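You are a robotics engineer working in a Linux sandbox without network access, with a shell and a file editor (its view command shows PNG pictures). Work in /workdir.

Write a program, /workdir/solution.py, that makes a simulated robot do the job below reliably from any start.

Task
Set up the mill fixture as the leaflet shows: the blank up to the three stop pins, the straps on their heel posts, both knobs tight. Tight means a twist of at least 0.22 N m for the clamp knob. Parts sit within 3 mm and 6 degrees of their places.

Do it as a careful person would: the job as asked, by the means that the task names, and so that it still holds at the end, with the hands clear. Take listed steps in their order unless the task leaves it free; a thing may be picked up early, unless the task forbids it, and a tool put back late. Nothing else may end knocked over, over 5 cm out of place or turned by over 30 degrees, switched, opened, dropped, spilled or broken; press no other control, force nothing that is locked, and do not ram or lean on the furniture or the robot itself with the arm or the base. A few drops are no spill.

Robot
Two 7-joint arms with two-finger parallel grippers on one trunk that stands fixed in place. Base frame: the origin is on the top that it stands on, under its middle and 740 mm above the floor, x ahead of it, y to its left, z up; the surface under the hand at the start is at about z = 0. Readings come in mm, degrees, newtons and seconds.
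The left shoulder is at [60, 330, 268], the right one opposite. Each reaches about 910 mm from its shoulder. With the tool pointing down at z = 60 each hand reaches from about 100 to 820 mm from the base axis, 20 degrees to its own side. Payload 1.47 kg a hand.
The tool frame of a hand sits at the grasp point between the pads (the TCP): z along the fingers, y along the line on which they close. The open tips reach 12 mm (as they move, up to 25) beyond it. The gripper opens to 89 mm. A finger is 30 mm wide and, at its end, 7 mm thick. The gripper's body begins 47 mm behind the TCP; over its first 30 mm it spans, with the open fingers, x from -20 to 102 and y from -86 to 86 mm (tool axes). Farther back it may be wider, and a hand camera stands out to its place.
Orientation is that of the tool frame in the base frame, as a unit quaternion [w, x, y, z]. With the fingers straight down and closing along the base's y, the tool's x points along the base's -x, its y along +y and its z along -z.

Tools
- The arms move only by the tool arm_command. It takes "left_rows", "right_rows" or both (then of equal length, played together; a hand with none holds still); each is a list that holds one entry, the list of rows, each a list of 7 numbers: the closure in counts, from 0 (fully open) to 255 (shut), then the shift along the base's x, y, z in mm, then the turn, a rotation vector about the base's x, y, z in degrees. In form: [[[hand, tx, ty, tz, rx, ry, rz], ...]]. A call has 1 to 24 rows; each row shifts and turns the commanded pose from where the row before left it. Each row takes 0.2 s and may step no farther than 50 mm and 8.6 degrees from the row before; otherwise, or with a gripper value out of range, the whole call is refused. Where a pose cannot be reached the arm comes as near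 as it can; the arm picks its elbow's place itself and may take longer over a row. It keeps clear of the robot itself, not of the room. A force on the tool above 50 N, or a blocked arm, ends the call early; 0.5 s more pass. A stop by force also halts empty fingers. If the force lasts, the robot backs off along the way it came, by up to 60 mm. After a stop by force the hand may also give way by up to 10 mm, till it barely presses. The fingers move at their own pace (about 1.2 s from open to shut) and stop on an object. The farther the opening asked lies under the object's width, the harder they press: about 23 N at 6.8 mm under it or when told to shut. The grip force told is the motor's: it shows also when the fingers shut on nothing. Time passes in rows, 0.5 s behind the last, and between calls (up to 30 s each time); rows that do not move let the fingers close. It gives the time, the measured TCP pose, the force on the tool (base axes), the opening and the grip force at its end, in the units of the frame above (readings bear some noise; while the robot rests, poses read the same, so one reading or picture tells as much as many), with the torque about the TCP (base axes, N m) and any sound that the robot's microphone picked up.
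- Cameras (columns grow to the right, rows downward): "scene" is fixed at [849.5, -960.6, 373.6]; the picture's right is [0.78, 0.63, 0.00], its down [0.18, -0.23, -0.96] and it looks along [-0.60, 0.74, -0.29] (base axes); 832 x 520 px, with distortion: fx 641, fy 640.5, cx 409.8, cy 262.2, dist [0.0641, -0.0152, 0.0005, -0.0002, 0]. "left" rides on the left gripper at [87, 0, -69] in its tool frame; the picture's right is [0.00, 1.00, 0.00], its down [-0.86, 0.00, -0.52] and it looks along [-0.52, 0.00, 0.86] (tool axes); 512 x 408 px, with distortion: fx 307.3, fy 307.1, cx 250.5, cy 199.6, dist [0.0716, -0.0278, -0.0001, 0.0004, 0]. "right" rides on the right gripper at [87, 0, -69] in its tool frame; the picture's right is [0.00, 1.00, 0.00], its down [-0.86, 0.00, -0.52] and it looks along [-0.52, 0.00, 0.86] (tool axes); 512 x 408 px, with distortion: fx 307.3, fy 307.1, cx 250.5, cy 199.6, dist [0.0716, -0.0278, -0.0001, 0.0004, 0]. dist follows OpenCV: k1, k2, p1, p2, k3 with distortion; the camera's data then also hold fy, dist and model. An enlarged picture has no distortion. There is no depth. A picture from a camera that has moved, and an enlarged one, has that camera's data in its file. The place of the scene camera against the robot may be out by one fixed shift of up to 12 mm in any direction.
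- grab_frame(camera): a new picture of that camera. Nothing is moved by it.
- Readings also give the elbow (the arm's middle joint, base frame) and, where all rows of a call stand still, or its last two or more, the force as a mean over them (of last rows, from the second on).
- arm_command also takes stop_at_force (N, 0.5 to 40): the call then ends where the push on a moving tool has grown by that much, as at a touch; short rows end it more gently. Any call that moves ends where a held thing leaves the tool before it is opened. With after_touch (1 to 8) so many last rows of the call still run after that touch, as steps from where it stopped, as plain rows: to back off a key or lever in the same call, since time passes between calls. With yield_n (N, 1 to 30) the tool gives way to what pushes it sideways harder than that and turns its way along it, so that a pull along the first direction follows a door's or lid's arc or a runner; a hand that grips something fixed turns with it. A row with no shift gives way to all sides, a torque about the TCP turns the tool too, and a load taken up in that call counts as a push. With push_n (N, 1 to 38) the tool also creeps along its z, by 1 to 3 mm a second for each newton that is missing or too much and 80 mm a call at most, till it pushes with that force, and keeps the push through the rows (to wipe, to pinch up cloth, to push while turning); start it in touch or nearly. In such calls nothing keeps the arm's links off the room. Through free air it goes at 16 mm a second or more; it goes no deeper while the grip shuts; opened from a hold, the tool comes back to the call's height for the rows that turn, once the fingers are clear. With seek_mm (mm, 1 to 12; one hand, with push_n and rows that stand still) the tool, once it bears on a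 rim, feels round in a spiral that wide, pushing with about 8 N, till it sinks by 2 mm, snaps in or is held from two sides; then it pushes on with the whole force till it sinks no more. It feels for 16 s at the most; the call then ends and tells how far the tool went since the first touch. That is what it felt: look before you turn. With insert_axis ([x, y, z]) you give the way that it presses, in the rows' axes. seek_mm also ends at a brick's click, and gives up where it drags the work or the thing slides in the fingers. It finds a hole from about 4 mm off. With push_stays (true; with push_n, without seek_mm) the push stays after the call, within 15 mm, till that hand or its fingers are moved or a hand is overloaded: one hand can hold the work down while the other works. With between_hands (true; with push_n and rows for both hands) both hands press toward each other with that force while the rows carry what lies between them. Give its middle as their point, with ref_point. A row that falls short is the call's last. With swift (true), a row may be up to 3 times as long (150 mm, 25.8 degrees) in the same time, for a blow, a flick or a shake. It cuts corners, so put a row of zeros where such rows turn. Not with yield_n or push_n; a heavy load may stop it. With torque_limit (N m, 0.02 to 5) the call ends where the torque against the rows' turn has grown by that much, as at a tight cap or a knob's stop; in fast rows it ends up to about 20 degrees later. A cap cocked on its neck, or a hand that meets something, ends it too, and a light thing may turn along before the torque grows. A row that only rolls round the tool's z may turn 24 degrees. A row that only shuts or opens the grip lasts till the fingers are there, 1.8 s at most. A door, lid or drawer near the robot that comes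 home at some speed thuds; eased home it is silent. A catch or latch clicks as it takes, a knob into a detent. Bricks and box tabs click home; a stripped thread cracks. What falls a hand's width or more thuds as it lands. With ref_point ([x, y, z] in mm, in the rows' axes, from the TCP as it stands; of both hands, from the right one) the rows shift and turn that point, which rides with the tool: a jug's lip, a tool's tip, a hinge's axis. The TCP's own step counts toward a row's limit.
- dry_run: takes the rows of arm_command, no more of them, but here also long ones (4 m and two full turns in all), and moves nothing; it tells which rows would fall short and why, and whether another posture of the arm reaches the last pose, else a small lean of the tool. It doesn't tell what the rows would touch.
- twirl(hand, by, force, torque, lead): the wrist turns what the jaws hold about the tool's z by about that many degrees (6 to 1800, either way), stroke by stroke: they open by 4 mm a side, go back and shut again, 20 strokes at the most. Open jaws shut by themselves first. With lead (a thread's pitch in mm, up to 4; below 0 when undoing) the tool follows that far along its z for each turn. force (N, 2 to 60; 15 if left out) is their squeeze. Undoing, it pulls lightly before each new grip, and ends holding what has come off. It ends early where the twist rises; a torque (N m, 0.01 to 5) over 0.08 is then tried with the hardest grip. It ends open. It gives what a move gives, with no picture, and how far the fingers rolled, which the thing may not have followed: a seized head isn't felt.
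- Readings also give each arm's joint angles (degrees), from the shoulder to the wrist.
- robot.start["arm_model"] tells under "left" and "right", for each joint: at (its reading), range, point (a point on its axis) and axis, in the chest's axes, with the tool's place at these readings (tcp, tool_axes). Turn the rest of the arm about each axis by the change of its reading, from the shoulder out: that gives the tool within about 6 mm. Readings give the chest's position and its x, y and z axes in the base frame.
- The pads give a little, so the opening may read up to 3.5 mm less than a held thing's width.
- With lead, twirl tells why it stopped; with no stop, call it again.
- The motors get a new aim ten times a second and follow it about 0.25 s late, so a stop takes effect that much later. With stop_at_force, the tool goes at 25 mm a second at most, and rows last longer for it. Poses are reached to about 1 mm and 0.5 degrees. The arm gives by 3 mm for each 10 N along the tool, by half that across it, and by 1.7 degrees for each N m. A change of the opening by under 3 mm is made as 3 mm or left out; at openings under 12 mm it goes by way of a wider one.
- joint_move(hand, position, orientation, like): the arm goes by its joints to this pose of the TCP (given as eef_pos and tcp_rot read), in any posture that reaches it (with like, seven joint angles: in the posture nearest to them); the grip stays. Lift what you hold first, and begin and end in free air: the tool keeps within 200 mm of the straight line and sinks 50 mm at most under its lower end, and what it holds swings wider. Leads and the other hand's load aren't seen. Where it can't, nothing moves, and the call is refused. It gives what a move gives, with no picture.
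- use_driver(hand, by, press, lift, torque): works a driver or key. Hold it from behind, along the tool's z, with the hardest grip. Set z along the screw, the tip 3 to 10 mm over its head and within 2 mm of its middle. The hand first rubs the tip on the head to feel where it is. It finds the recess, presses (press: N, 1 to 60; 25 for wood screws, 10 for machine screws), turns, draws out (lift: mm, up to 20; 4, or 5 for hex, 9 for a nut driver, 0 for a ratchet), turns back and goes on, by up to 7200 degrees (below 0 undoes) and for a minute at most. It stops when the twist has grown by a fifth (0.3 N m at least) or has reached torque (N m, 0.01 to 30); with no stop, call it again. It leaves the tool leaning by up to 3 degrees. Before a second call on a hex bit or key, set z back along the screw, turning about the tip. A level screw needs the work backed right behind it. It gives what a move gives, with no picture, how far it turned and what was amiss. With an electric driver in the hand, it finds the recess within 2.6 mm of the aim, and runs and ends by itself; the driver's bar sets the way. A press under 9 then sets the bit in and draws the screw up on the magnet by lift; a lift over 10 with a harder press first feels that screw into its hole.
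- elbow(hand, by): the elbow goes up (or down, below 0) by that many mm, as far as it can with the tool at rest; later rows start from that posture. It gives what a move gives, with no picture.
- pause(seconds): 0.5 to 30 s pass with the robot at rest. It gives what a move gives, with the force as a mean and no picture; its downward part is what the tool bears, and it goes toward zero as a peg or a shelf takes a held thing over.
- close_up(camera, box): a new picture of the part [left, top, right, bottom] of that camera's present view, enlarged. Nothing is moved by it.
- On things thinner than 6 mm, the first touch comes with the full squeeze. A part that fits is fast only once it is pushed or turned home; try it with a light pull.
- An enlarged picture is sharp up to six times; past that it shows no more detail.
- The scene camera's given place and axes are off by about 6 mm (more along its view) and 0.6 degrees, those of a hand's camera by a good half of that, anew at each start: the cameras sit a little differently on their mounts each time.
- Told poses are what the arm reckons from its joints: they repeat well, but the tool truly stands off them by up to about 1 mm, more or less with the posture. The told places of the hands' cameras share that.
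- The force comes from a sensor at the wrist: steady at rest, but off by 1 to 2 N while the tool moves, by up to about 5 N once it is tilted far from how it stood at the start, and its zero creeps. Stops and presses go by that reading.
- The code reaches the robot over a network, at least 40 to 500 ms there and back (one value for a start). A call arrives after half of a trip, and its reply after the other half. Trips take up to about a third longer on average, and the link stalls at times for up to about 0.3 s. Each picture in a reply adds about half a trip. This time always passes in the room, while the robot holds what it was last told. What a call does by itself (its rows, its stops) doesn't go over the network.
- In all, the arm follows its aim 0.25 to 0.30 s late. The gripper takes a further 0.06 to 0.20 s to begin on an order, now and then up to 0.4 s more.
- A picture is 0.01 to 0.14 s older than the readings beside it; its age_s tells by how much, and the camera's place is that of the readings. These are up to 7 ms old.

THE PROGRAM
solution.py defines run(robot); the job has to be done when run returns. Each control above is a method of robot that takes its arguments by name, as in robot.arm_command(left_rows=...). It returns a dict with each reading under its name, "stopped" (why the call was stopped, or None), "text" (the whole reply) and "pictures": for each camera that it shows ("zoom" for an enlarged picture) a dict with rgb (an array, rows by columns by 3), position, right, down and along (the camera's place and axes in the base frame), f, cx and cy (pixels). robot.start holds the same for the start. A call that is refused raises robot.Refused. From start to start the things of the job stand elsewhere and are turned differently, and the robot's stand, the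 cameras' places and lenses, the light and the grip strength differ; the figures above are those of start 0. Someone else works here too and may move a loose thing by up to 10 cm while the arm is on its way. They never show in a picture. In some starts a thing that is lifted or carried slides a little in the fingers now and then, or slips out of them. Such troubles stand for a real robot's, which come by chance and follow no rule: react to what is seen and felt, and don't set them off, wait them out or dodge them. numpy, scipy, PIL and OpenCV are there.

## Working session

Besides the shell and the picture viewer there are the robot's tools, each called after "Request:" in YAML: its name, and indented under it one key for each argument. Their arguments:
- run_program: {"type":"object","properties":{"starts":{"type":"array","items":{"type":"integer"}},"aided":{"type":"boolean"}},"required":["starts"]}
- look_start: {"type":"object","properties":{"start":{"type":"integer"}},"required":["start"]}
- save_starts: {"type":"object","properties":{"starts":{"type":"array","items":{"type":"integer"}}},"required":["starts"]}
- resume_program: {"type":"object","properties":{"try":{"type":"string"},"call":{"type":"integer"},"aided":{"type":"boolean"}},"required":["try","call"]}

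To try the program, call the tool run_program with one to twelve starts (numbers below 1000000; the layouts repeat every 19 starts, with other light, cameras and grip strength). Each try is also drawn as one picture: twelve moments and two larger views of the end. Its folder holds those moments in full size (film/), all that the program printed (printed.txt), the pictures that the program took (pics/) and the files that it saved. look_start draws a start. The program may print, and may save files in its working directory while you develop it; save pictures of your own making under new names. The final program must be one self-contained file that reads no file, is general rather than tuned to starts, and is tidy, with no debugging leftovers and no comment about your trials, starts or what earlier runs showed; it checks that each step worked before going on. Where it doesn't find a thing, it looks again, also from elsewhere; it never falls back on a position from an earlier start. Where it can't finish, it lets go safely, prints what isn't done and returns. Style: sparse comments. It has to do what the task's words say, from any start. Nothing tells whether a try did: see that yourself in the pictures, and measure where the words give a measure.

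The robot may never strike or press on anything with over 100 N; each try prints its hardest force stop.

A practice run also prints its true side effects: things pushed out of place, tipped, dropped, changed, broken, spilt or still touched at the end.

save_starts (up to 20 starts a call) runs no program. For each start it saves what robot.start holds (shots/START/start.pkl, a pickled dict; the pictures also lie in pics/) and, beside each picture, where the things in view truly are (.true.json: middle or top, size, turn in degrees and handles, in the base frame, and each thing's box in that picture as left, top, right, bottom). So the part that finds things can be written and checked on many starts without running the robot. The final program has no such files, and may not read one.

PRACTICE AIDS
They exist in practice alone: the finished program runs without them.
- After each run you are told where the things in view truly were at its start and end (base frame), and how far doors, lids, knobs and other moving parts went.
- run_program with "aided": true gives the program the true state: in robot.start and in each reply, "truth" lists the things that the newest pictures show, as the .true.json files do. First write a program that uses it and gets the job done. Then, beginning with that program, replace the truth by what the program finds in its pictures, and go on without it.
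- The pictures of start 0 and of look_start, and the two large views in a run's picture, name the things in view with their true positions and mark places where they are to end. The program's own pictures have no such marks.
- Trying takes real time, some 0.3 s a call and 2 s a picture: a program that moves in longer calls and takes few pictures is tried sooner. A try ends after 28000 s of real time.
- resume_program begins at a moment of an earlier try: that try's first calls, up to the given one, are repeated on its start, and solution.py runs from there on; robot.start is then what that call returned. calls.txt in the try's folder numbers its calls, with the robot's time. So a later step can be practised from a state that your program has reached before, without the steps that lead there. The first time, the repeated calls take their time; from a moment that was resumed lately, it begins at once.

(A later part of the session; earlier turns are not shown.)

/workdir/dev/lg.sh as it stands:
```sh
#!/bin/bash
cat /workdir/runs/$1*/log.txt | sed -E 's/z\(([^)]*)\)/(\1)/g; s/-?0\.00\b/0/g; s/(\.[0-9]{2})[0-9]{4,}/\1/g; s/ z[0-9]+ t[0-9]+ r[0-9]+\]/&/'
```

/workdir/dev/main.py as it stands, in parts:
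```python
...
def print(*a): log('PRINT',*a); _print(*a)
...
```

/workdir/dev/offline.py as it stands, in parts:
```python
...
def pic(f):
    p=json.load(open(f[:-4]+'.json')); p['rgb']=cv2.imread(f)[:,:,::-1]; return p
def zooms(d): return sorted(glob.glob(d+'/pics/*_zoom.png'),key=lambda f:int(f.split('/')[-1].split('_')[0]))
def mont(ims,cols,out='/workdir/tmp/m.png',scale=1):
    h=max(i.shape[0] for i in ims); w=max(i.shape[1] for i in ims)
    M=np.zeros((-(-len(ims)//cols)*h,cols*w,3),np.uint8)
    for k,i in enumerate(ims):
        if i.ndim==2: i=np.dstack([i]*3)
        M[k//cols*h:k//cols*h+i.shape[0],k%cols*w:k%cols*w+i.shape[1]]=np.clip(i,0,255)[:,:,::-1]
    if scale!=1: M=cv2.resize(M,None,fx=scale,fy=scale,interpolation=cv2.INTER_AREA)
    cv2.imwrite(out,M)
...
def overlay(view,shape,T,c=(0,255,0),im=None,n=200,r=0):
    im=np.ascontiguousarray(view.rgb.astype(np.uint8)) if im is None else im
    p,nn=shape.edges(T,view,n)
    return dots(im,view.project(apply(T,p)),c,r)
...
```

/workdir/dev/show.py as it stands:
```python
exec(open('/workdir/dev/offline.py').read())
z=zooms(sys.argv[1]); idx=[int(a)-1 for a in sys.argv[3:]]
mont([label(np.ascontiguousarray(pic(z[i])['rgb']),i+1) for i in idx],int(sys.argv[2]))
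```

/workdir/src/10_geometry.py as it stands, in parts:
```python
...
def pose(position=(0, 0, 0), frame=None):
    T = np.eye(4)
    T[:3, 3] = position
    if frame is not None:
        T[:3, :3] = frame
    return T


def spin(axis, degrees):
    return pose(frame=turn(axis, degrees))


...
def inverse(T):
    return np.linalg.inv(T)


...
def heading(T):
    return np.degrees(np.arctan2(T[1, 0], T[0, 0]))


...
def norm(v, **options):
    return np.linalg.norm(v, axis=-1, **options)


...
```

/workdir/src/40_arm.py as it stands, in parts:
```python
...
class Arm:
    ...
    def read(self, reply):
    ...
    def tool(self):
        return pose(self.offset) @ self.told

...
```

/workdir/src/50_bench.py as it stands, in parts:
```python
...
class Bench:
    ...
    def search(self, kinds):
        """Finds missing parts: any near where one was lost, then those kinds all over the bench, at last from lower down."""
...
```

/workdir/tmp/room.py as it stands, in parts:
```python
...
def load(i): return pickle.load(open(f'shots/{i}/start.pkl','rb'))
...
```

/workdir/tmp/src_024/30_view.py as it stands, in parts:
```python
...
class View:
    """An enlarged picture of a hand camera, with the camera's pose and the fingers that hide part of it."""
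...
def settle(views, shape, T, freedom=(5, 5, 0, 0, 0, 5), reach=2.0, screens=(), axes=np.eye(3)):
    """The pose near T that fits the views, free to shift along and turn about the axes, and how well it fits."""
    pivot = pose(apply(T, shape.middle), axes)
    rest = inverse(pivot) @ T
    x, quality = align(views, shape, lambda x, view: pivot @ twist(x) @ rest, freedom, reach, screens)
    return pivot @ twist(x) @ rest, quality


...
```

View /workdir/tmp/m.png

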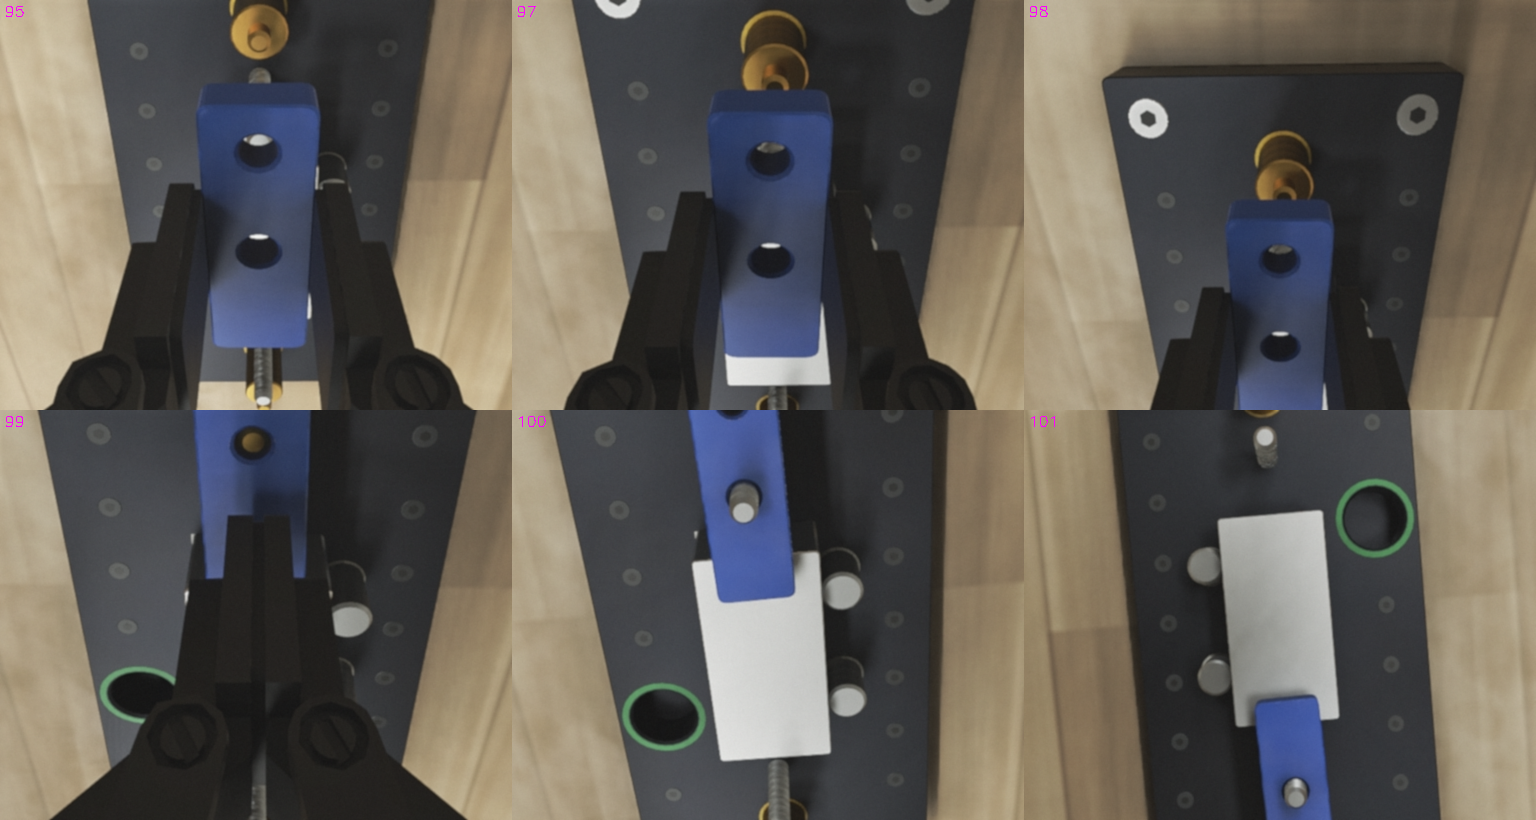

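```bash
cd /workdir; dev/lg.sh 029_start106 | awk '/search \(strap\)/,0' | grep -v "locate" | awk '!/identify/ || $NF+0>0.55' | cut -c1-200 | head -70
```

```text
[316 z102 t540 r765] search (strap) -> None
[320 z103 t555 r789] refit strap<120.7 -1.5 0.0 y-73.7 (0 0 1.00)> moved 1.1 True
[322 z104 t560 r794] refit strap<120.7 -2.1 0.0 y-73.7 (0 0 1.00)> moved 0.5 True
[332 z105 t574 r808] take st17<128.5 -24.5 26.9 y-73.6 (0 0 -1.00)> st9<336.8 144.6 71.7 y45.6 (0 0 -1.00)> -> None
[335 z106 t578 r815]    regard <-24.0 -0.3 26.1 y0.3 (0 0.02 -1.00)> 0.42 <-27.3 0.0 30.7 y-0.5 (-0.01 0 -1.00)> 0.75
[338 z107 t580 r819]    regard <-27.3 0.1 30.7 y-0.6 (-0.01 0.01 -1.00)> 0.72 <-27.3 0.1 30.7 y-0.6 (-0.01 0.01 -1.00)> 0.74
[340 z108 t583 r825]    regard <-27.3 0.1 30.7 y-0.6 (-0.01 0.01 -1.00)> 0.76 <-27.2 0.1 30.6 y-0.7 (-0.01 0.01 -1.00)> 0.75
[341 z109 t583 r826]    plate False <0.1 1.6 -0.3 y0.0 (0 0 1.00)> 0.90
[346 z109 t592 r837]   stopped arm_command stopped in row 8 (left hand): touch
[346 z109 t592 r837] press <321.1 126.3 44.5 y45.6 (0 0 1.00)> 19.49 -> 18.51
[347 z109 t597 r844]   stopped arm_command stopped in row 4 (left hand): it sank and bears again, or is held from two sides
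[347 z109 t597 r844]   text arm_command left_mean force: [-0.65, 0.33, 6.18] | left_gripper_width: 23.9 | right_mean force: [0.42, 0.08, -0.04] | right_gripper_width: 26.8 | the left tool went since t
[347 z109 t597 r844] feel -> None
[348 z109 t600 r849] press <321.1 126.3 44.5 y45.6 (0 0 1.00)> 19.49 12 -> 1.11
[350 z110 t602 r853]    plate False <-0.1 0.4 0.4 y0.2 (0 0 1.00)> 0.79
[350 z110 t602 r853] offset strap 1 <-0.2 1.7 10.6 y-1.8 (0.02 0.01 1.00)> 0.17
[355 z111 t608 r858]    plate False <0.4 -1.0 -0.7 y-0.3 (0 0 1.00)> 0.85
[355 z111 t608 r858] offset strap 1 <-0.1 -0.5 1.2 y3.0 (0 -0.03 1.00)> 0.20
[358 z112 t614 r864]    plate False <-0.9 -0.1 0.4 y-0.1 (0 0 1.00)> 0.85
[358 z112 t614 r864] offset strap 1 <-1.0 -0.5 14.0 y-0.3 (-0.02 -0.01 1.00)> 0.33
[364 z113 t624 r871]    plate False <0.4 -0.0 0.1 y0.1 (0 0 1.00)> 0.69
[364 z113 t624 r871] offset strap 1 <0.1 -0.3 -0.1 y-2.9 (0 0.04 1.00)> 0.15
[367 z114 t628 r875]    plate False <0.3 0.4 -0.1 y0.0 (0 0 1.00)> 0.82
[367 z114 t628 r875] offset strap 1 <-0.3 0.2 -3.0 y-1.3 (-0.01 0 1.00)> 0.19
[367 z114 t628 r875] fill strap 1 TROUBLE the strap is not seen in its place
[367 z114 t628 r875] PRINT strap 1: the strap is not seen in its place
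[368 z115 t628 r876]    plate False <0.1 -0.0 0.0 y-0.0 (0 0 1.00)> 0.83
[368 z115 t628 r877] offset blank <-0.5 0.5 0.0 y-0.1 (0 0 1.00)> 0.89
[368 z115 t628 r877] fill blank -> True
[373 z117 t634 r885] identify View strap [314.9 101.4   5. ] 30.52 -> (<345.3 116.9 31.6 y-138.1 (-0.67 0.74 0)>, 0.76)
[373 z117 t634 r885] search (strap) -> None
[379 z118 t653 r906] refit strap<50.9 -54.3 0.0 y50.9 (0 0 1.00)> moved 1.7 True
[381 z119 t659 r911] refit strap<50.8 -54.3 0.0 y51.4 (0 0 1.00)> moved 0.2 True
[391 z120 t674 r923] take st35<50.7 -53.5 24.9 y-40.1 (-0.38 0.32 -0.87)> st3<319.1 127.9 69.5 y-44.5 (-0.36 0.35 -0.87)> -> None
[394 z121 t677 r928]    regard <14.2 -0.2 20.7 y-89.2 (-0.50 0.01 -0.86)> 0.86 <16.5 0.1 23.7 y-89.5 (-0.73 0 -0.68)> 0.89
[396 z122 t681 r932]    regard <14.1 -0.4 20.7 y-89.5 (-0.50 0.01 -0.86)> 0.87 <15.9 -1.1 24.4 y-89.4 (-0.73 0 -0.68)> 0.90
[397 z123 t681 r933]    plate False <-0.4 0.8 0.6 y0.2 (0 0 1.00)> 0.72
[402 z123 t692 r944]   stopped arm_command stopped in row 24 (left hand): touch
[402 z123 t692 r944] press <321.5 126.1 45.2 y45.6 (0 0 1.00)> 20.23 -> -0.41
[404 z124 t694 r946]    plate False <0.3 -0.3 -0.3 y0.0 (0 0 1.00)> 0.68
[404 z124 t694 r946] offset strap 1 <1.0 -0.0 -0.2 y-0.5 (0 -0.01 1.00)> 0.45
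[404 z124 t694 r946] fill strap 1 -> True
[405 z124 t695 r947] search (strap) -> None
[409 z126 t712 r978] identify View rack [456.1 191.5  11. ] 70.70 -> (<493.4 230.5 0.0 y45.4 (0 0 1.00)>, 0.93)
[410 z127 t712 r982] identify View knob [117.7  94.   11.5] 20.91 -> (<118.4 96.0 0.0 y53.1 (0 0 1.00)>, 0.83)
[411 z128 t712 r985] identify View knob [340.4 -41.5  11.5] 20.91 -> (<347.1 -39.9 0.0 y48.6 (0 0 1.00)>, 0.61)
[412 z129 t712 r991] identify View puck [352.9 383.9  19. ] 20.98 -> (<356.2 390.4 0.0 y0.0 (0 0 1.00)>, 0.91)
[481 z149 t832 r1100] identify View strap [322.7  77.8   5. ] 30.52 -> (<326.7 131.4 54.9 y45.8 (0 0 1.00)>, 0.61)
[481 z149 t832 r1100] search (rack, knob, strap, puck, blank, post, pin) -> None
[481 z149 t832 r1100] search (strap) -> None
[485 z150 t841 r1106] refit strap<324.7 129.1 54.9 y45.7 (0 0 1.00)> moved 3.0 True
[487 z151 t844 r1108] refit strap<325.6 129.9 54.9 y46.1 (0 0 1.00)> moved 1.1 True
[492 z151 t852 r1114]   stopped arm_command stopped in row 5 (right hand): touch
[492 z151 t852 r1114] take st0<326.7 131.4 81.8 y45.8 (0 0 -1.00)> st6<228.8 31.7 71.8 y-134.3 (0 0 -1.00)> TROUBLE the fingers met something beside the strap
[492 z151 t852 r1114] fill strap 2 TROUBLE the fingers met something beside the strap
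[492 z151 t852 r1114] PRINT strap 2: the fingers met something beside the strap
[494 z152 t853 r1116]    plate False <0.3 -0.8 -0.7 y0.2 (0 0 1.00)> 0.76
[494 z152 t853 r1116] offset blank <0.1 0.5 0.0 y-0.5 (0 0 1.00)> 0.73
[494 z152 t853 r1116] fill blank -> True
[499 z154 t861 r1128] identify View strap [344.7 126.7   5. ] 30.52 -> (<346.8 118.2 31.2 y-137.9 (-0.67 0.74 0)>, 0.81)
[499 z154 t861 r1128] search (strap) -> None
[504 z156 t879 r1157] identify View rack [456.9 192.3  11. ] 70.70 -> (<493.6 230.2 0.0 y45.3 (0 0 1.00)>, 0.93)
[505 z157 t879 r1160] identify View knob [116.7  93.9  11.5] 20.91 -> (<118.7 95.7 0.0 y53.1 (0 0 1.00)>, 0.84)
[506 z158 t879 r1162] identify View knob [341.8 -43.3  11.5] 20.91 -> (<347.2 -40.0 0.0 y48.7 (0 0 1.00)>, 0.62)
[507 z159 t879 r1166] identify View puck [353.3 381.8  19. ] 20.98 -> (<356.2 389.9 0.0 y0.0 (0 0 1.00)>, 0.92)
[583 z180 t1012 r1283] identify View strap [323.   79.3   5. ] 30.52 -> (<326.5 131.1 54.2 y45.8 (0 0 1.00)>, 0.58)
[602 z191 t1046 r1324] identify View strap [173.7  49.6   5. ] 30.52 -> (<183.5 8.1 31.2 y-44.4 (-0.70 -0.71 0)>, 0.62)
[649 z204 t1124 r1394] identify View strap [356. 157.   5.] 30.52 -> (<340.5 120.6 31.2 y-145.8 (-0.56 0.83 0)>, 0.58)
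[669 z211 t1161 r1429] identify View strap [  71.3 -609.9    5. ] 30.52 -> (<66.0 -614.4 12.0 y43.9 (0.69 -0.72 0)>, 0.66)
[676 z213 t1174 r1438] search (rack, knob, strap, puck, blank, post, pin) -> None
```

```bash
cd /workdir; python3 dev/show.py runs/029_start106 3 108 110 111 112 113 117; dev/lg.sh 029_start106 | grep -E "^\[347" | cut -c150-600
```

```text
ht_gripper_width: 26.8 | the left tool went since the first touch: [0.4, 0.7, -5.4] | stopped in row 4 (left hand): it sank and bears again, or is held from two sides; the commanded pose is now the measured one
```

View /workdir/tmp/m.png

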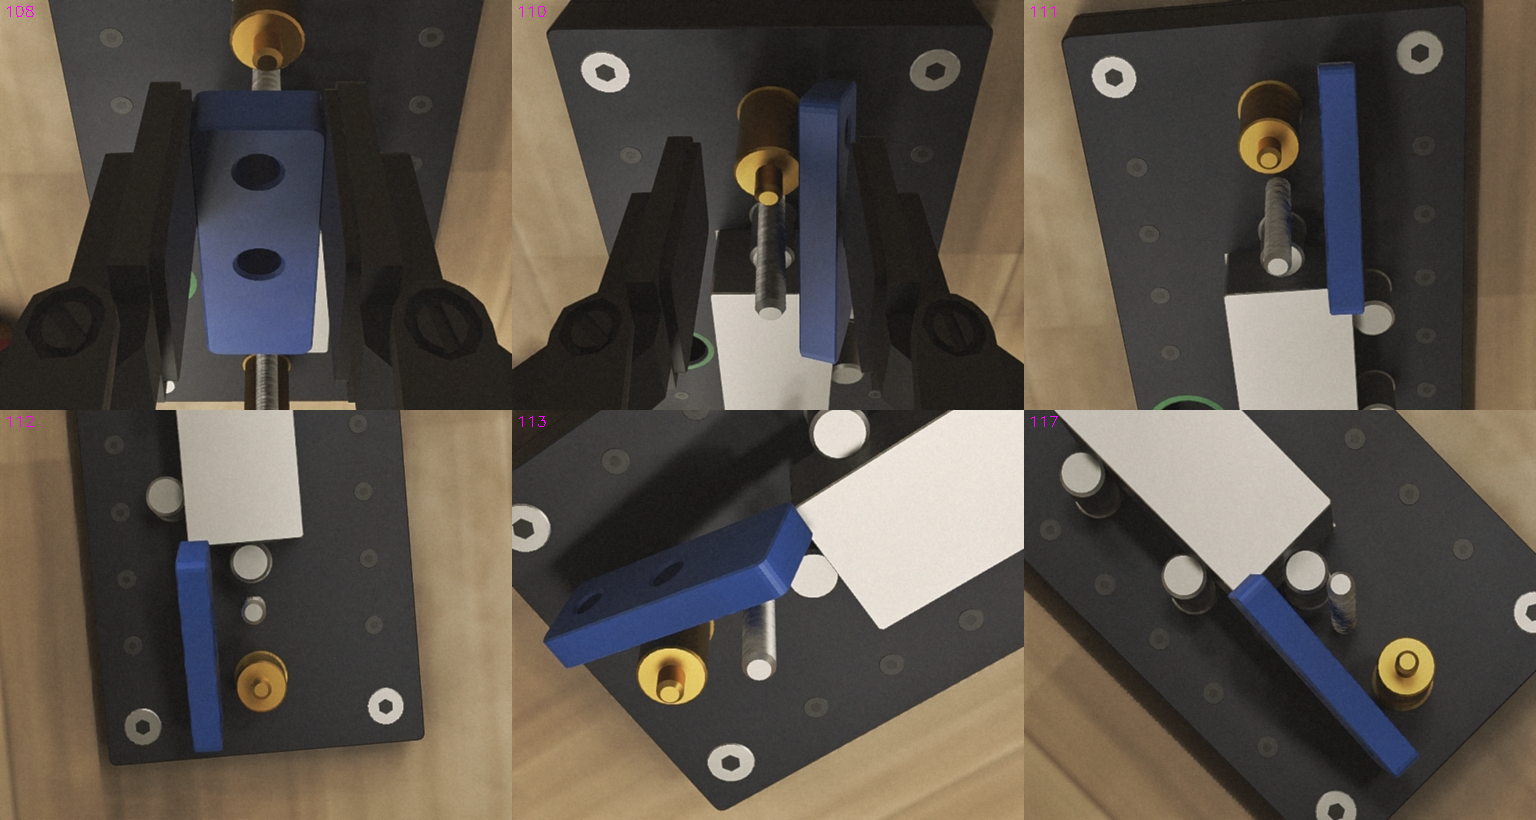

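```bash
cd /workdir; cat dev/offline.py; cat dev/load.py
```

```text
import sys,json,glob,pickle,time; sys.path.insert(0,'/workdir/dev')
import load; exec(load.source())
np.set_printoptions(precision=1,suppress=True,linewidth=170)
def pic(f):
    p=json.load(open(f[:-4]+'.json')); p['rgb']=cv2.imread(f)[:,:,::-1]; return p
def zooms(d): return sorted(glob.glob(d+'/pics/*_zoom.png'),key=lambda f:int(f.split('/')[-1].split('_')[0]))
def mont(ims,cols,out='/workdir/tmp/m.png',scale=1):
    h=max(i.shape[0] for i in ims); w=max(i.shape[1] for i in ims)
    M=np.zeros((-(-len(ims)//cols)*h,cols*w,3),np.uint8)
    for k,i in enumerate(ims):
        if i.ndim==2: i=np.dstack([i]*3)
        M[k//cols*h:k//cols*h+i.shape[0],k%cols*w:k%cols*w+i.shape[1]]=np.clip(i,0,255)[:,:,::-1]
    if scale!=1: M=cv2.resize(M,None,fx=scale,fy=scale,interpolation=cv2.INTER_AREA)
    cv2.imwrite(out,M)
def label(im,t,p=(4,16),c=(255,0,255),s=.5):
    cv2.putText(im,str(t),(int(p[0]),int(p[1])),0,s,c,1); return im
def dots(im,uv,c=(0,255,0),r=1):
    for u in np.reshape(uv,(-1,2)): cv2.circle(im,(int(round(np.clip(u[0],-1e4,1e4))),int(round(np.clip(u[1],-1e4,1e4)))),r,c,-1)
    return im
def truth(i):
    seen={}
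    for c in ('scene','left','right'):
        for t in json.load(open(f'/workdir/shots/{i%19}/pics/000_{c}.true.json'))['things']: seen[(t['name'],tuple(t['centre']))]=t
    return list(seen.values())
def overlay(view,shape,T,c=(0,255,0),im=None,n=200,r=0):
    im=np.ascontiguousarray(view.rgb.astype(np.uint8)) if im is None else im
    p,nn=shape.edges(T,view,n)
    return dots(im,view.project(apply(T,p)),c,r)
class R_: pass
def mk(d):
    k=int(d.split('start')[1]); r=R_(); r.start=pickle.load(open(f'/workdir/shots/{k%19}/start.pkl','rb'))
    b=Bench(r); b.plate,b.leaflet,le,parts=pickle.load(open(d+'/bench.pkl','rb'))
    b.parts=[Part(KIND[n],T) for n,T in parts if norm(T[:2,3])>40]; return k,b
import glob
def source(upto='99'):
    return ''.join(open(f).read() for f in sorted(glob.glob('/workdir/src/*.py')) if f.split('/')[-1][:2]<=upto)
```

```bash
cd /workdir; cat > tmp/d1.py <<'E'
exec(open('/workdir/dev/offline.py').read()); log=lambda *a:None
d='runs/029_start106'; P,L,le,parts=pickle.load(open(d+'/bench.pkl','rb')); z=zooms(d); ims=[]
def f(T): return np.r_[T[:3,3],np.degrees(np.arctan2(T[0,2],-T[2,2])),heading(T)].round(1)
for n in (105,106,108):
    v=View(pic(z[n-1]),le[0],23.9); base=np.diag([1.,-1,-1,1]); res=[]
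    for x in np.arange(-30,-19,2):
      for zz in np.arange(24,36,2):
        for a in (-15,-8,0,8,15):
            H=pose((x,0,zz))@spin(Y,a)@base
            T,q=settle([v],STRAP,v.tool@H,(2,.5,2,.5,4,1),1.2,(),v.tool[:3,:3]); res.append((q,inverse(v.tool)@T))
    res.sort(key=lambda r:-r[0]); seen=[]
    for q,H in res:
        if all(norm(f(H)-s)>1.5 for s in seen): seen.append(f(H)); print(n,round(q,2),f(H))
        if len(seen)>3: break
    ims.append(overlay(v,STRAP,v.tool@res[0][1],n=300))
mont(ims,3)
E
python3 tmp/d1.py
```

```text
105 0.8 [-26.4   0.3  28.4   1.6  -0.6]
105 0.67 [-25.1   0.2  27.6   1.6  -0.3]
105 0.65 [-27.7   0.3  29.    2.9  -0.9]
105 0.63 [-23.9   0.1  26.1  -0.2  -0.6]
106 0.76 [-27.5   0.   30.8  -0.6  -0.5]
106 0.66 [-23.8   0.1  28.5  -4.1  -0.4]
106 0.6 [-24.    0.1  27.6  -2.8  -0.4]
106 0.55 [-24.5  -0.1  30.5  -5.5  -0.8]
108 0.76 [-27.1   0.1  30.6  -0.8  -0.6]
108 0.67 [-23.6   0.1  28.3  -4.2  -0.6]
108 0.63 [-23.8   0.1  27.5  -2.8  -0.4]
108 0.58 [-27.3   0.2  29.7   0.6  -0.8]
```

View /workdir/tmp/m.png

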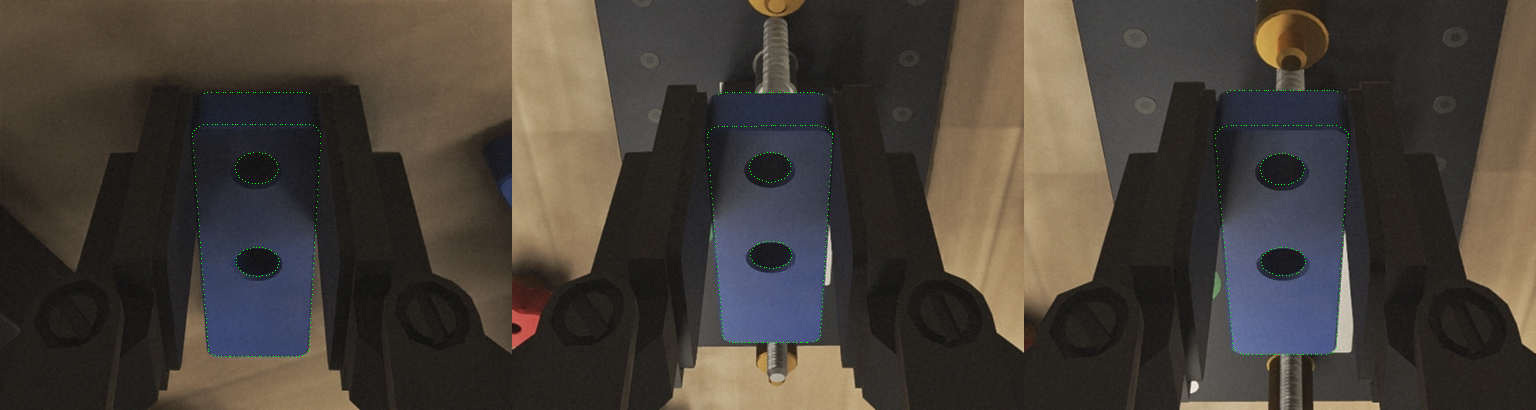

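```bash
cd /workdir; dev/lg.sh 029_start112 | awk '/fill strap 1 -> True/,/fill strap 2 -> True/' | grep -v "locate\|plate F" | awk '!/identify/ || $NF+0>0.55' | cut -c1-180 | head -30; echo; dev/lg.sh 029_start120 | awk '/fill strap 1 -> True/,/fill strap 2 -> True/' | grep -v "plate F\|offset blank\|fill \|search \|no room" | awk '!/identify/ || $NF+0>0.55' | cut -c1-170 | head -70
```

```text
[438 z123 t740 r1028] fill strap 1 -> True
[439 z123 t741 r1028] search (strap) -> None
[443 z124 t754 r1043] refit strap<147.9 -270.2 0.0 y42.8 (0 0 1.00)> moved 1.6 True
[445 z125 t759 r1048] refit strap<148.1 -270.7 0.0 y42.7 (0 0 1.00)> moved 0.5 True
[455 z126 t771 r1060] take st19<165.2 -254.0 31.0 y42.1 (-0.37 -0.33 -0.87)> st5<209.3 14.9 75.9 y-135.1 (0.35 0.35 -0.87)> -> None
[460 z127 t778 r1070]    regard <-5.8 0.7 38.9 y-0.8 (-0.49 -0.01 -0.87)> 0.22 <3.8 0.0 46.2 y-0.8 (-0.89 0 -0.46)> 0.91
[460 z127 t778 r1070] fill strap 2 TROUBLE the strap cannot be brought to its place
[460 z127 t778 r1070] PRINT strap 2: the strap cannot be brought to its place
[461 z127 t779 r1072] put_aside TROUBLE there is no room to set the strap down
[461 z127 t779 r1072] PRINT there is no room to set the strap down
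[461 z127 t779 r1072] put_aside TROUBLE there is no room to set the strap down
[461 z127 t779 r1072] PRINT there is no room to set the strap down
[461 z127 t779 r1072] put_aside TROUBLE there is no room to set the strap down
[461 z127 t779 r1072] PRINT there is no room to set the strap down
[461 z127 t779 r1072] put_aside TROUBLE there is no room to set the strap down
[461 z127 t779 r1072] PRINT there is no room to set the strap down
[462 z127 t786 r1082]   stopped arm_command stopped in row 24 (left hand): touch
[465 z128 t788 r1086] offset blank <-0.9 0.5 0.0 y-0.4 (0 0 1.00)> 0.71
[465 z128 t788 r1086] fill blank -> True
[470 z130 t795 r1095] identify View strap [241.1  59.3   5. ] 30.52 -> (<220.6 35.2 19.7 y-135.4 (0 0 1.00)>, 0.62)
[470 z130 t795 r1095] search (strap) -> None
[474 z131 t814 r1121] refit strap<222.9 29.9 19.7 y-135.5 (0 0 1.00)> moved 5.7 True
[476 z132 t818 r1124] refit strap<229.8 31.6 19.7 y-135.9 (0 0 1.00)> moved 7.1 True
[486 z133 t831 r1138] take st68<219.8 34.3 50.8 y44.6 (0.36 0.35 -0.87)> st20<226.7 32.1 75.8 y45.0 (0.35 0.35 -0.87)> -> None
[489 z134 t833 r1142]    regard <-15.3 1.4 27.7 y179.3 (0.55 0 -0.84)> 0.13 <-18.3 1.5 29.6 y178.6 (0.85 0.01 -0.53)> 0.23
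[491 z135 t835 r1145]    regard <-15.7 1.5 27.1 y179.7 (0.51 0.01 -0.86)> 0.31 <-17.5 1.6 30.0 y-179.5 (0.44 0.01 -0.90)> 0.29
[497 z136 t846 r1157] press <227.2 33.2 45.5 y-135.0 (0 0 1.00)> 20.50 -> -3.16
[499 z137 t847 r1159] offset strap 2 <-0.1 -0.7 -0.7 y2.1 (-0.03 0 1.00)> 0.85
[499 z137 t847 r1159] fill strap 2 -> True

[350 z102 t652 r885]    locate 0.82
[350 z102 t652 r885] refit strap<138.7 -139.4 0.0 y169.5 (0 0 1.00)> moved 1.2 True
[352 z103 t657 r889]    locate 0.83
[352 z103 t657 r889] refit strap<138.7 -139.4 0.0 y169.5 (0 0 1.00)> moved 0.0 True
[362 z104 t672 r902]   stopped arm_command stopped in row 4 (left hand): the held thing left the tool
[362 z104 t672 r902] take st1<137.4 -139.6 26.9 y-10.6 (0 0 -1.00)> st27<297.6 173.2 71.2 y45.0 (0 0 -1.00)> TROUBLE the strap is not in the fingers
[362 z104 t672 r902] PRINT strap 2: the strap is not in the fingers
[365 z106 t674 r905]    plate True <-0.0 0.0 0.0 y0.0 (0 0 1.00)> 0.0
[377 z109 t694 r923] identify View strap [ 142.3 -140.3    5. ] 30.52 -> (<141.2 -133.1 12.0 y-39.3 (-0.63 -0.77 0)>, 0.90)
[381 z109 t737 r1025]   posture left [  51.    3.   18.  126.    6.   62. -104.] like [  67.    3.    1.  126.    8.   62. -105.] from [21, -18, 0, 138, 0, 60, 1] other [
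[384 z110 t740 r1028]    locate 0.89
[384 z110 t740 r1028] refit strap<141.8 -132.3 12.0 y-39.2 (-0.63 -0.77 0)> moved 1.0 True
[386 z111 t745 r1031]    locate 0.89
[386 z111 t745 r1031] refit strap<142.2 -131.8 12.0 y-39.2 (-0.63 -0.77 0)> moved 0.6 True
[395 z112 t760 r1049] take st18<137.0 -136.1 30.3 y140.7 (-0.20 0.16 -0.97)> st6<204.3 -132.8 30.3 y5.7 (0.26 0.03 -0.97)> -> None
[400 z113 t769 r1076]    regard <-5.5 5.3 16.7 y180.0 (0 -1.00 -0.01)> 0.80 <-4.8 5.4 15.5 y179.9 (0 -1.00 0)> 0.81
[402 z113 t777 r1090]   stopped arm_command stopped in row 6 (left hand): touch
[402 z113 t777 r1090] press <203.5 -137.9 12.0 y-174.3 (-0.10 1.00 0)> 0 -> 0.61
[403 z113 t778 r1092] set_down arr(1, 4, 4) -> None
[418 z114 t814 r1130]    locate 0.0
[418 z114 t814 r1130] refit strap<203.6 -137.9 12.0 y-174.5 (-0.10 1.00 0)> moved 0.0 False
[418 z114 t814 r1130] take st61<202.3 -125.1 23.5 y-84.5 (0.08 -0.86 -0.50)> st5<167.5 90.7 25.0 y90.2 (0 -0.50 -0.86)> TROUBLE the strap is no longer there
[418 z114 t814 r1130] PRINT strap 2: the strap is no longer there
[420 z116 t814 r1132]    plate True <0.0 0.0 0.0 y0.0 (0 0 1.00)> 0.0
[436 z119 t847 r1163] identify View strap [ 209.2 -133.7    5. ] 30.52 -> (<201.9 -138.0 12.0 y-174.6 (-0.09 1.00 0)>, 0.92)
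[449 z120 t880 r1189]    locate 0.0
[449 z120 t880 r1189] refit strap<201.9 -138.0 12.0 y-174.6 (-0.09 1.00 0)> moved 0.0 False
[449 z120 t880 r1189] take st48<200.7 -125.1 23.5 y-84.6 (0.08 -0.86 -0.50)> st29<203.5 -122.0 25.0 y90.0 (0 -0.50 -0.87)> TROUBLE the strap is no longer there
[449 z120 t880 r1189] PRINT strap 2: the strap is no longer there
[451 z122 t880 r1191]    plate True <0.0 0.0 0.0 y0.0 (0 0 1.00)> 0.0
[462 z125 t900 r1208] identify View strap [ 212.1 -132.1    5. ] 30.52 -> (<201.9 -137.9 12.0 y-174.6 (-0.09 1.00 0)>, 0.92)
[465 z125 t913 r1222]   posture left [-48.   2. -26.  98.   1.  80.  -0.] like [-73.   2.  -0.  98.  -0.  80.   0.] from [-25, -8, 0, 118, 0, 70, 1] other [44, -32, -2, 1
[474 z126 t930 r1237]    locate 0.0
[474 z126 t930 r1237] refit strap<201.9 -137.9 12.0 y-174.6 (-0.09 1.00 0)> moved 0.0 False
[474 z126 t930 r1237] take st121<200.7 -125.1 23.5 y-84.6 (0.08 -0.86 -0.50)> st5<167.4 90.8 25.0 y90.0 (0 -0.50 -0.87)> TROUBLE the strap is no longer there
[474 z126 t930 r1237] PRINT strap 2: the strap is no longer there
[476 z128 t930 r1239]    plate True <-0.0 0.0 0.0 y-0.0 (0 0 1.00)> 0.0
[492 z131 t964 r1274] identify View strap [ 210.9 -132.4    5. ] 30.52 -> (<201.7 -137.8 12.0 y-174.6 (-0.09 1.00 0)>, 0.92)
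[500 z132 t987 r1297]    locate 0.0
[500 z132 t987 r1297] refit strap<201.7 -137.8 12.0 y-174.6 (-0.09 1.00 0)> moved 0.0 False
[500 z132 t987 r1297] take st181<200.5 -124.9 23.5 y-84.6 (0.08 -0.86 -0.50)> st5<167.8 90.2 25.0 y90.0 (0 -0.50 -0.87)> TROUBLE the strap is no longer there
[500 z132 t987 r1297] PRINT strap 2: the strap is no longer there
[502 z134 t987 r1299]    plate True <-0.0 0.0 0.0 y-0.0 (0 0 1.00)> 0.0
[517 z137 t1022 r1336] identify View strap [ 211.1 -133.     5. ] 30.52 -> (<201.8 -137.9 12.0 y-174.7 (-0.09 1.00 0)>, 0.92)
[530 z138 t1058 r1366]    locate 0.0
[530 z138 t1058 r1366] refit strap<201.8 -137.9 12.0 y-174.7 (-0.09 1.00 0)> moved 0.0 False
[530 z138 t1058 r1366] take st108<200.6 -125.0 23.5 y-84.7 (0.08 -0.86 -0.50)> st44<203.4 -122.0 25.0 y90.0 (0 -0.50 -0.87)> TROUBLE the strap is no longer there
[530 z138 t1058 r1366] PRINT strap 2: the strap is no longer there
[532 z140 t1058 r1368]    plate True <0.0 0.0 0.0 y-0.0 (0 0 1.00)> 0.0
[543 z143 t1077 r1384] identify View strap [ 206.7 -133.2    5. ] 30.52 -> (<201.5 -137.9 12.0 y-174.6 (-0.09 1.00 0)>, 0.92)
[546 z143 t1095 r1403]   posture left [-48.   2. -26.  98.   1.  80.  -0.] like [-73.   2.  -0.  98.  -0.  80.   0.] from [-26, -8, 0, 119, 0, 70, 1] other [44, -32, -2, 
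[555 z144 t1112 r1417]    locate 0.0
[555 z144 t1112 r1417] refit strap<201.5 -137.9 12.0 y-174.6 (-0.09 1.00 0)> moved 0.0 False
[555 z144 t1112 r1417] take st241<200.3 -125.0 23.5 y-84.6 (0.08 -0.86 -0.50)> st5<167.5 90.5 25.0 y90.0 (0 -0.50 -0.87)> TROUBLE the strap is no longer there
[555 z144 t1112 r1417] PRINT strap 2: the strap is no longer there
[557 z146 t1112 r1418]    plate True <-0.0 0.0 0.0 y0.0 (0 0 1.00)> 0.0
[572 z149 t1148 r1452] identify View strap [ 204.1 -134.3    5. ] 30.52 -> (<200.7 -127.8 12.0 y5.4 (0.09 -1.00 0)>, 0.89)
[576 z149 t1183 r1494]   posture left [-115.    2.   11.   88.   -0.   90.  -16.] like [-100.    2.   -4.   88.    0.   90.  -16.] from [-146, 12, -5, 78, 1, 90, -1] othe
[584 z150 t1197 r1504]    locate 0.64
[584 z150 t1197 r1504] refit strap<201.5 -127.0 12.0 y5.5 (0.10 -1.00 0)> moved 1.1 True
[586 z151 t1202 r1507]    locate 0.80
[586 z151 t1202 r1507] refit strap<201.6 -127.2 12.0 y5.4 (0.09 -1.00 0)> moved 0.3 True
[596 z152 t1219 r1521] take st51<201.8 -139.7 24.6 y-84.6 (-0.05 0.50 -0.87)> st52<66.7 131.5 23.9 y-0.0 (0.87 0 -0.50)> -> None
[596 z152 t1219 r1521] set_down arr(1, 4, 4) TROUBLE the strap cannot be brought to its place
[596 z152 t1219 r1521] PRINT strap 2: the strap cannot be brought to its place
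[600 z153 t1225 r1528]    regard <-4.6 0.2 17.5 y-90.0 (0.86 0 -0.50)> 0.81 <-5.1 0.2 18.0 y-90.2 (0.86 0 -0.51)> 0.85
[602 z153 t1233 r1535]   stopped arm_command stopped in row 7 (left hand): touch
[602 z153 t1233 r1535] press <169.8 83.0 12.0 y-25.0 (-0.42 -0.91 0)> 0 -> -0.15
[603 z153 t1234 r1536] set_down arr(24, 4, 4) -> None
[603 z153 t1234 r1536] put_aside -> None
```

```bash
cd /workdir; python3 dev/show.py runs/029_start120 3 114 120 126 150 153 113; dev/lg.sh 029_start120 | awk '/^\[60[3-9]/,/fill strap 2 -> True/' | grep -v "plate F\|offset blank\|fill \|search \|no room" | awk '!/identify/ || $NF+0>0.55' | cut -c1-170 | head -40
```

```text
[603 z153 t1234 r1536] set_down arr(24, 4, 4) -> None
[603 z153 t1234 r1536] put_aside -> None
[610 z154 t1261 r1569]   posture right [ 38.   1.  12. 111. -20.  51. -73.] like [ 51.   1.  -1. 112. -20.  50. -73.] from [31, 12, -2, 78, 0, 90, 0] other [-59, -30, 0, 
[611 z154 t1264 r1570]   posture right [  47.   -1.   23.  148.  -36.    3. -139.] like [  70.   -1.   -1.  148.  -40.    4. -136.] from [38, 1, 12, 111, -20, 51, -73] ot
[613 z155 t1265 r1572]    locate 0.0
[613 z155 t1265 r1572] refit strap<169.6 83.2 12.0 y-25.1 (-0.42 -0.91 0)> moved 0.0 False
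[613 z155 t1265 r1572] take st23<164.5 72.4 24.6 y-115.1 (0.21 0.45 -0.87)> st55<168.8 67.7 23.9 y89.9 (0 0.87 -0.50)> TROUBLE the strap is no longer there
[613 z155 t1265 r1572] PRINT strap 2: the strap is no longer there
[619 z158 t1272 r1580] identify View strap [176.9  74.4   5. ] 30.52 -> (<164.1 72.0 12.0 y154.9 (0.42 0.91 0)>, 0.85)
[625 z159 t1297 r1608]    locate 0.52
[625 z159 t1297 r1608] refit strap<164.7 73.0 12.0 y154.8 (0.43 0.91 0)> moved 1.2 True
[627 z160 t1302 r1612]    locate 0.62
[627 z160 t1302 r1612] refit strap<164.5 72.6 12.0 y155.1 (0.42 0.91 0)> moved 0.4 True
[637 z161 t1319 r1625] take st34<169.2 82.8 24.6 y64.9 (-0.21 -0.45 -0.87)> st70<168.7 66.8 23.9 y90.0 (0 0.87 -0.50)> -> None
[644 z162 t1329 r1635]    regard <-4.5 0.7 17.4 y-92.5 (0.86 -0.05 -0.50)> 0.57 <-6.9 0.0 19.2 y-89.9 (0.89 0 -0.45)> 0.77
[644 z162 t1329 r1635] set_down arr(1, 4, 4) TROUBLE the strap cannot be brought to its place
[644 z162 t1329 r1635] PRINT strap 2: the strap cannot be brought to its place
[646 z162 t1340 r1648]   stopped arm_command stopped in row 4 (right hand): touch
[656 z165 t1353 r1661] identify View strap [179.3  78.9   5. ] 30.52 -> (<168.0 78.8 0.0 y-1.3 (0 0 1.00)>, 0.90)
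[659 z165 t1369 r1674]   posture right [ 61.  -1.  14. 135.   0.  46.  76.] like [ 76.  -1.  -1. 135.  -0.  46.  77.] from [60, -12, -4, 130, 23, 79, -132] other [-115, 1
[661 z166 t1370 r1675]    locate 0.84
[661 z166 t1370 r1675] refit strap<168.7 78.8 0.0 y-1.2 (0 0 1.00)> moved 0.7 True
[663 z167 t1376 r1679]    locate 0.76
[663 z167 t1376 r1679] refit strap<169.1 78.7 0.0 y-1.2 (0 0 1.00)> moved 0.4 True
[673 z168 t1392 r1692] take st48<168.0 78.8 26.9 y-1.3 (0 0 -1.00)> st6<298.1 173.0 71.4 y-135.1 (0 0 -1.00)> -> None
[677 z169 t1400 r1703]    regard <-0.8 -0.1 28.5 y-0.0 (0.01 0.01 -1.00)> 0.72 <-1.8 0.1 29.5 y0.1 (0.02 0 -1.00)> 0.75
[679 z170 t1403 r1707]    regard <-0.9 0.0 28.6 y-0.0 (0.01 0 -1.00)> 0.75 <-1.6 0.0 29.4 y0.1 (0.02 0 -1.00)> 0.77
[685 z171 t1416 r1721]   stopped arm_command stopped in row 23 (right hand): touch
[685 z171 t1416 r1721] press <298.0 173.0 44.3 y-135.1 (0 0 1.00)> 19.26 -> -0.15
[687 z172 t1417 r1724] offset strap 2 <-1.2 -0.1 -0.5 y0.1 (0.01 0 1.00)> 0.86
```

View /workdir/tmp/m.png

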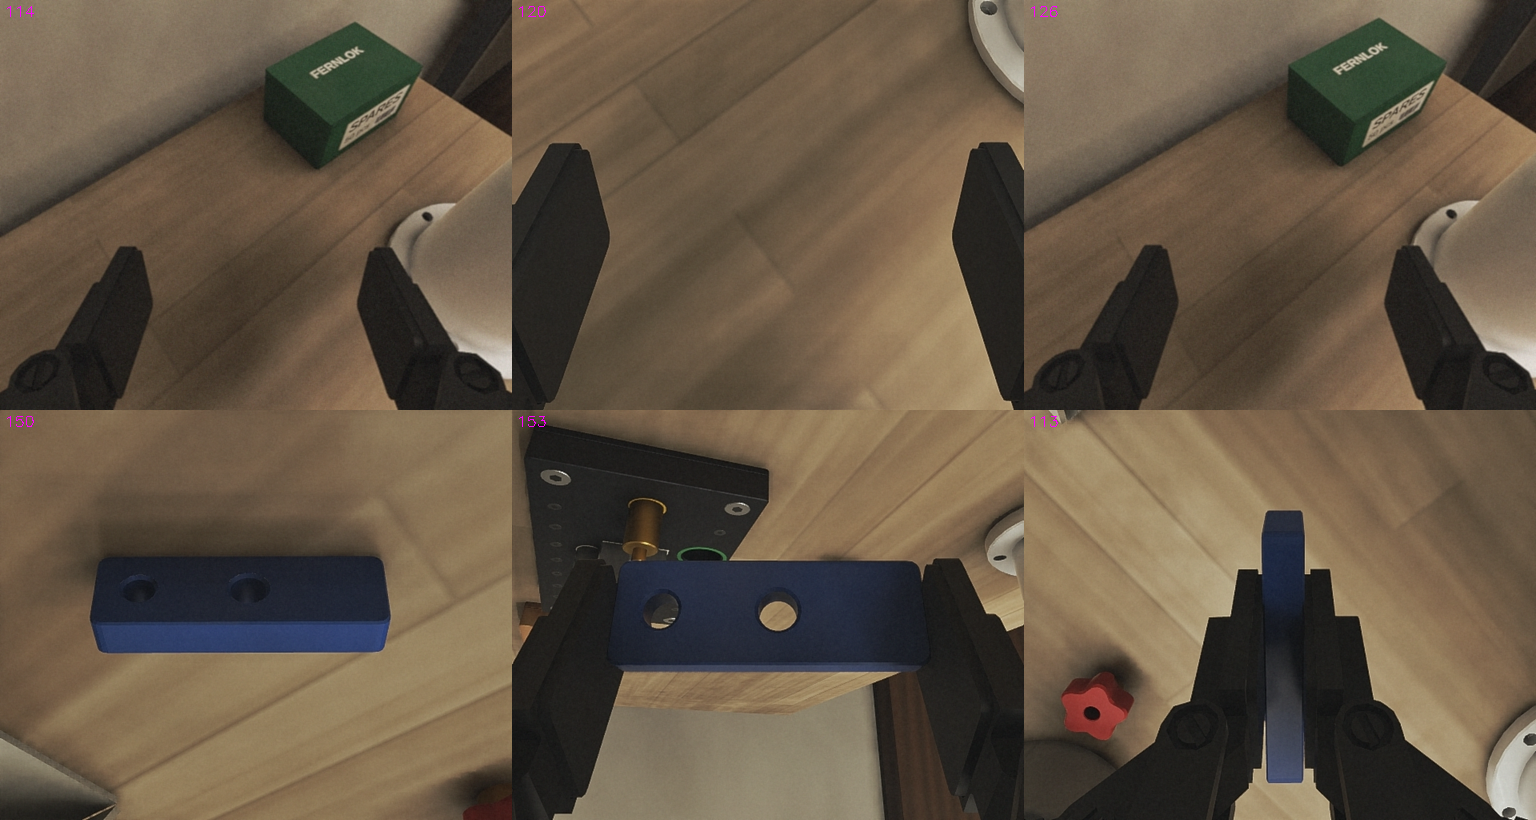

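```bash
cd /workdir; cat > tmp/d2.py <<'E'
import re,glob,numpy as np
n=0
for f in sorted(glob.glob('/workdir/runs/02[2-9]*/log.txt')):
    L=open(f).read().split('\n'); kind=None; first=False; tk=0; out=[]
    for l in L:
        m=re.search(r'refit (\w+)<',l)
        if m: kind=m[1]
        if ' take ' in l: first=True; tk+=1
        if 'left the tool' in l: out.append(f'OUT:{kind}:'+('J' if 'joint_move' in l else 'L'))
        m=re.search(r'regard <(.*?) y.*?z\((.*?)\)> (\S+) <(.*?) y.*?z\((.*?)\)> (\S+)',l)
        if m:
            a,b=[np.array(m[i].split(),float) for i in (1,4)]; za,zb=[np.array(m[i].split(),float) for i in (2,5)]; q,r=float(m[3]),float(m[6]); n+=1
            if r>q+.09: out.append(f'{kind}{"" if first else "*"}:{q:.2f}>{r:.2f}:{b[0]-a[0]:.1f},{b[2]-a[2]:.1f},{np.degrees(np.linalg.norm(za-zb)):.0f}')
            first=False
    print(f.split('/')[-2][:3],f.split('start')[1].split('/')[0],tk,' '.join(out))
print(n)
E
python3 tmp/d2.py | awk 'NF>3'; python3 tmp/d2.py | wc -l
```

```text
022 30 11 strap:0.63>0.74:-1.9,1.5,1
022 32 11 strap:0.58>0.78:-3.3,3.9,3
022 33 11 strap:0.42>0.76:-0.3,2.7,1
022 36 12 strap:0.10>0.92:2.7,0.7,16 strap*:0.02>0.96:2.8,0.6,2
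024 57 9 OUT:pin:J
024 58 10 blank:0.15>0.85:-1.0,5.9,1 post:0.19>0.70:-3.4,8.8,2 OUT:post:J post:0.22>0.62:-0.1,3.3,1
024 61 18 OUT:pin:L OUT:pin:J blank:0.35>0.87:3.1,4.9,1 post:0.24>0.63:1.1,0.5,1 strap:0.66>0.80:0.7,-0.5,1 knob:0.31>0.63:0.1,-0.3,1
024 62 15 pin*:0.43>0.58:-1.3,1.3,5 knob:0.19>0.50:-4.9,2.4,10
024 65 17 pin:0.55>0.71:-0.3,0.4,1
025 61 1 pin:0.24>0.63:0.7,1.5,1
026 58 35 pin:0.42>0.59:2.0,0.7,3 blank:0.60>0.69:1.9,-3.1,1 blank*:0.64>0.73:4.2,-7.0,1 post:0.33>0.85:-1.4,2.2,3 OUT:strap:L strap:0.43>0.81:0.3,2.8,2 blank:0.13>0.38:5.2,10.1,19 blank*:0.36>0.83:4.4,-9.3,28
026 62 28 pin:0.11>0.77:0.0,7.9,2 OUT:pin:L pin:0.11>0.72:-0.1,6.8,2 pin:0.16>0.68:0.1,4.5,2 pin*:0.29>0.68:-0.8,1.0,3 post*:0.44>0.66:-3.4,2.2,6 strap:0.50>0.70:-1.6,3.1,2 knob*:0.38>0.67:0.9,-0.4,3
027 57 29 pin:0.10>0.66:1.0,4.7,2 pin*:0.12>0.73:0.3,3.4,1 strap:0.57>0.94:-0.3,1.5,7 OUT:puck:J
027 58 24 pin:0.43>0.59:1.0,0.5,0 strap:0.35>0.81:-0.7,3.7,2 puck:0.25>0.72:0.9,2.3,1 OUT:puck:L
028 38 17 pin:0.29>0.65:-1.1,1.1,3 blank:0.56>0.84:-1.1,3.4,2 blank:0.62>0.76:-0.6,0.1,1 OUT:post:L knob:0.18>0.51:0.7,0.8,10 knob:0.19>0.60:-3.1,1.4,13
028 40 18 blank:0.81>0.92:5.9,4.0,19 strap:0.44>0.75:-1.4,2.6,2 OUT:puck:L
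028 61 18 post:0.11>0.70:0.9,16.3,2 post:0.40>0.63:1.7,-0.5,0 strap:0.66>0.79:0.5,-0.3,1 knob:0.64>0.82:0.4,-0.2,3
028 66 18 OUT:strap:L strap:0.52>0.71:-1.3,3.0,1 knob:0.29>0.65:-1.2,0.5,7
029 105 13 OUT:strap:L
029 106 10 pin:0.26>0.68:-0.8,2.8,1 post:0.14>0.78:0.1,14.4,0 strap:0.42>0.75:-3.3,4.6,1
029 107 22 strap:0.35>0.70:0.1,3.3,3 strap*:0.50>0.71:-1.5,2.7,1 OUT:strap:L strap*:0.26>0.80:-0.3,-2.4,1 strap*:0.18>0.82:-2.0,-0.3,3 strap*:0.53>0.76:0.2,-0.3,3 strap*:0.65>0.75:-1.6,1.5,1 strap*:0.13>0.75:-0.3,-2.1,2 strap*:0.15>0.81:-1.8,-1.5,2 strap:0.55>0.80:-0.9,2.3,1
029 108 13 pin:0.53>0.66:0.0,0.0,1
029 109 13 strap:0.52>0.77:-1.1,2.1,3 puck:0.38>0.73:-1.3,1.5,2
029 111 12 pin:0.38>0.60:-0.7,0.7,3 strap:0.66>0.84:-0.1,0.7,1
029 112 17 OUT:post:J OUT:post:J strap:0.23>0.92:9.6,7.3,33 strap:0.14>0.23:-3.0,1.9,25
029 113 11 pin:0.34>0.67:-0.8,0.9,3 strap:0.34>0.82:-0.5,4.7,3
029 117 13 strap:0.27>0.82:-0.1,3.9,0
029 120 22 post:0.28>0.67:0.1,1.7,1 OUT:strap:L strap:0.57>0.78:-2.4,1.8,4
029 121 15 strap*:0.66>0.76:-1.5,1.6,1
39
```

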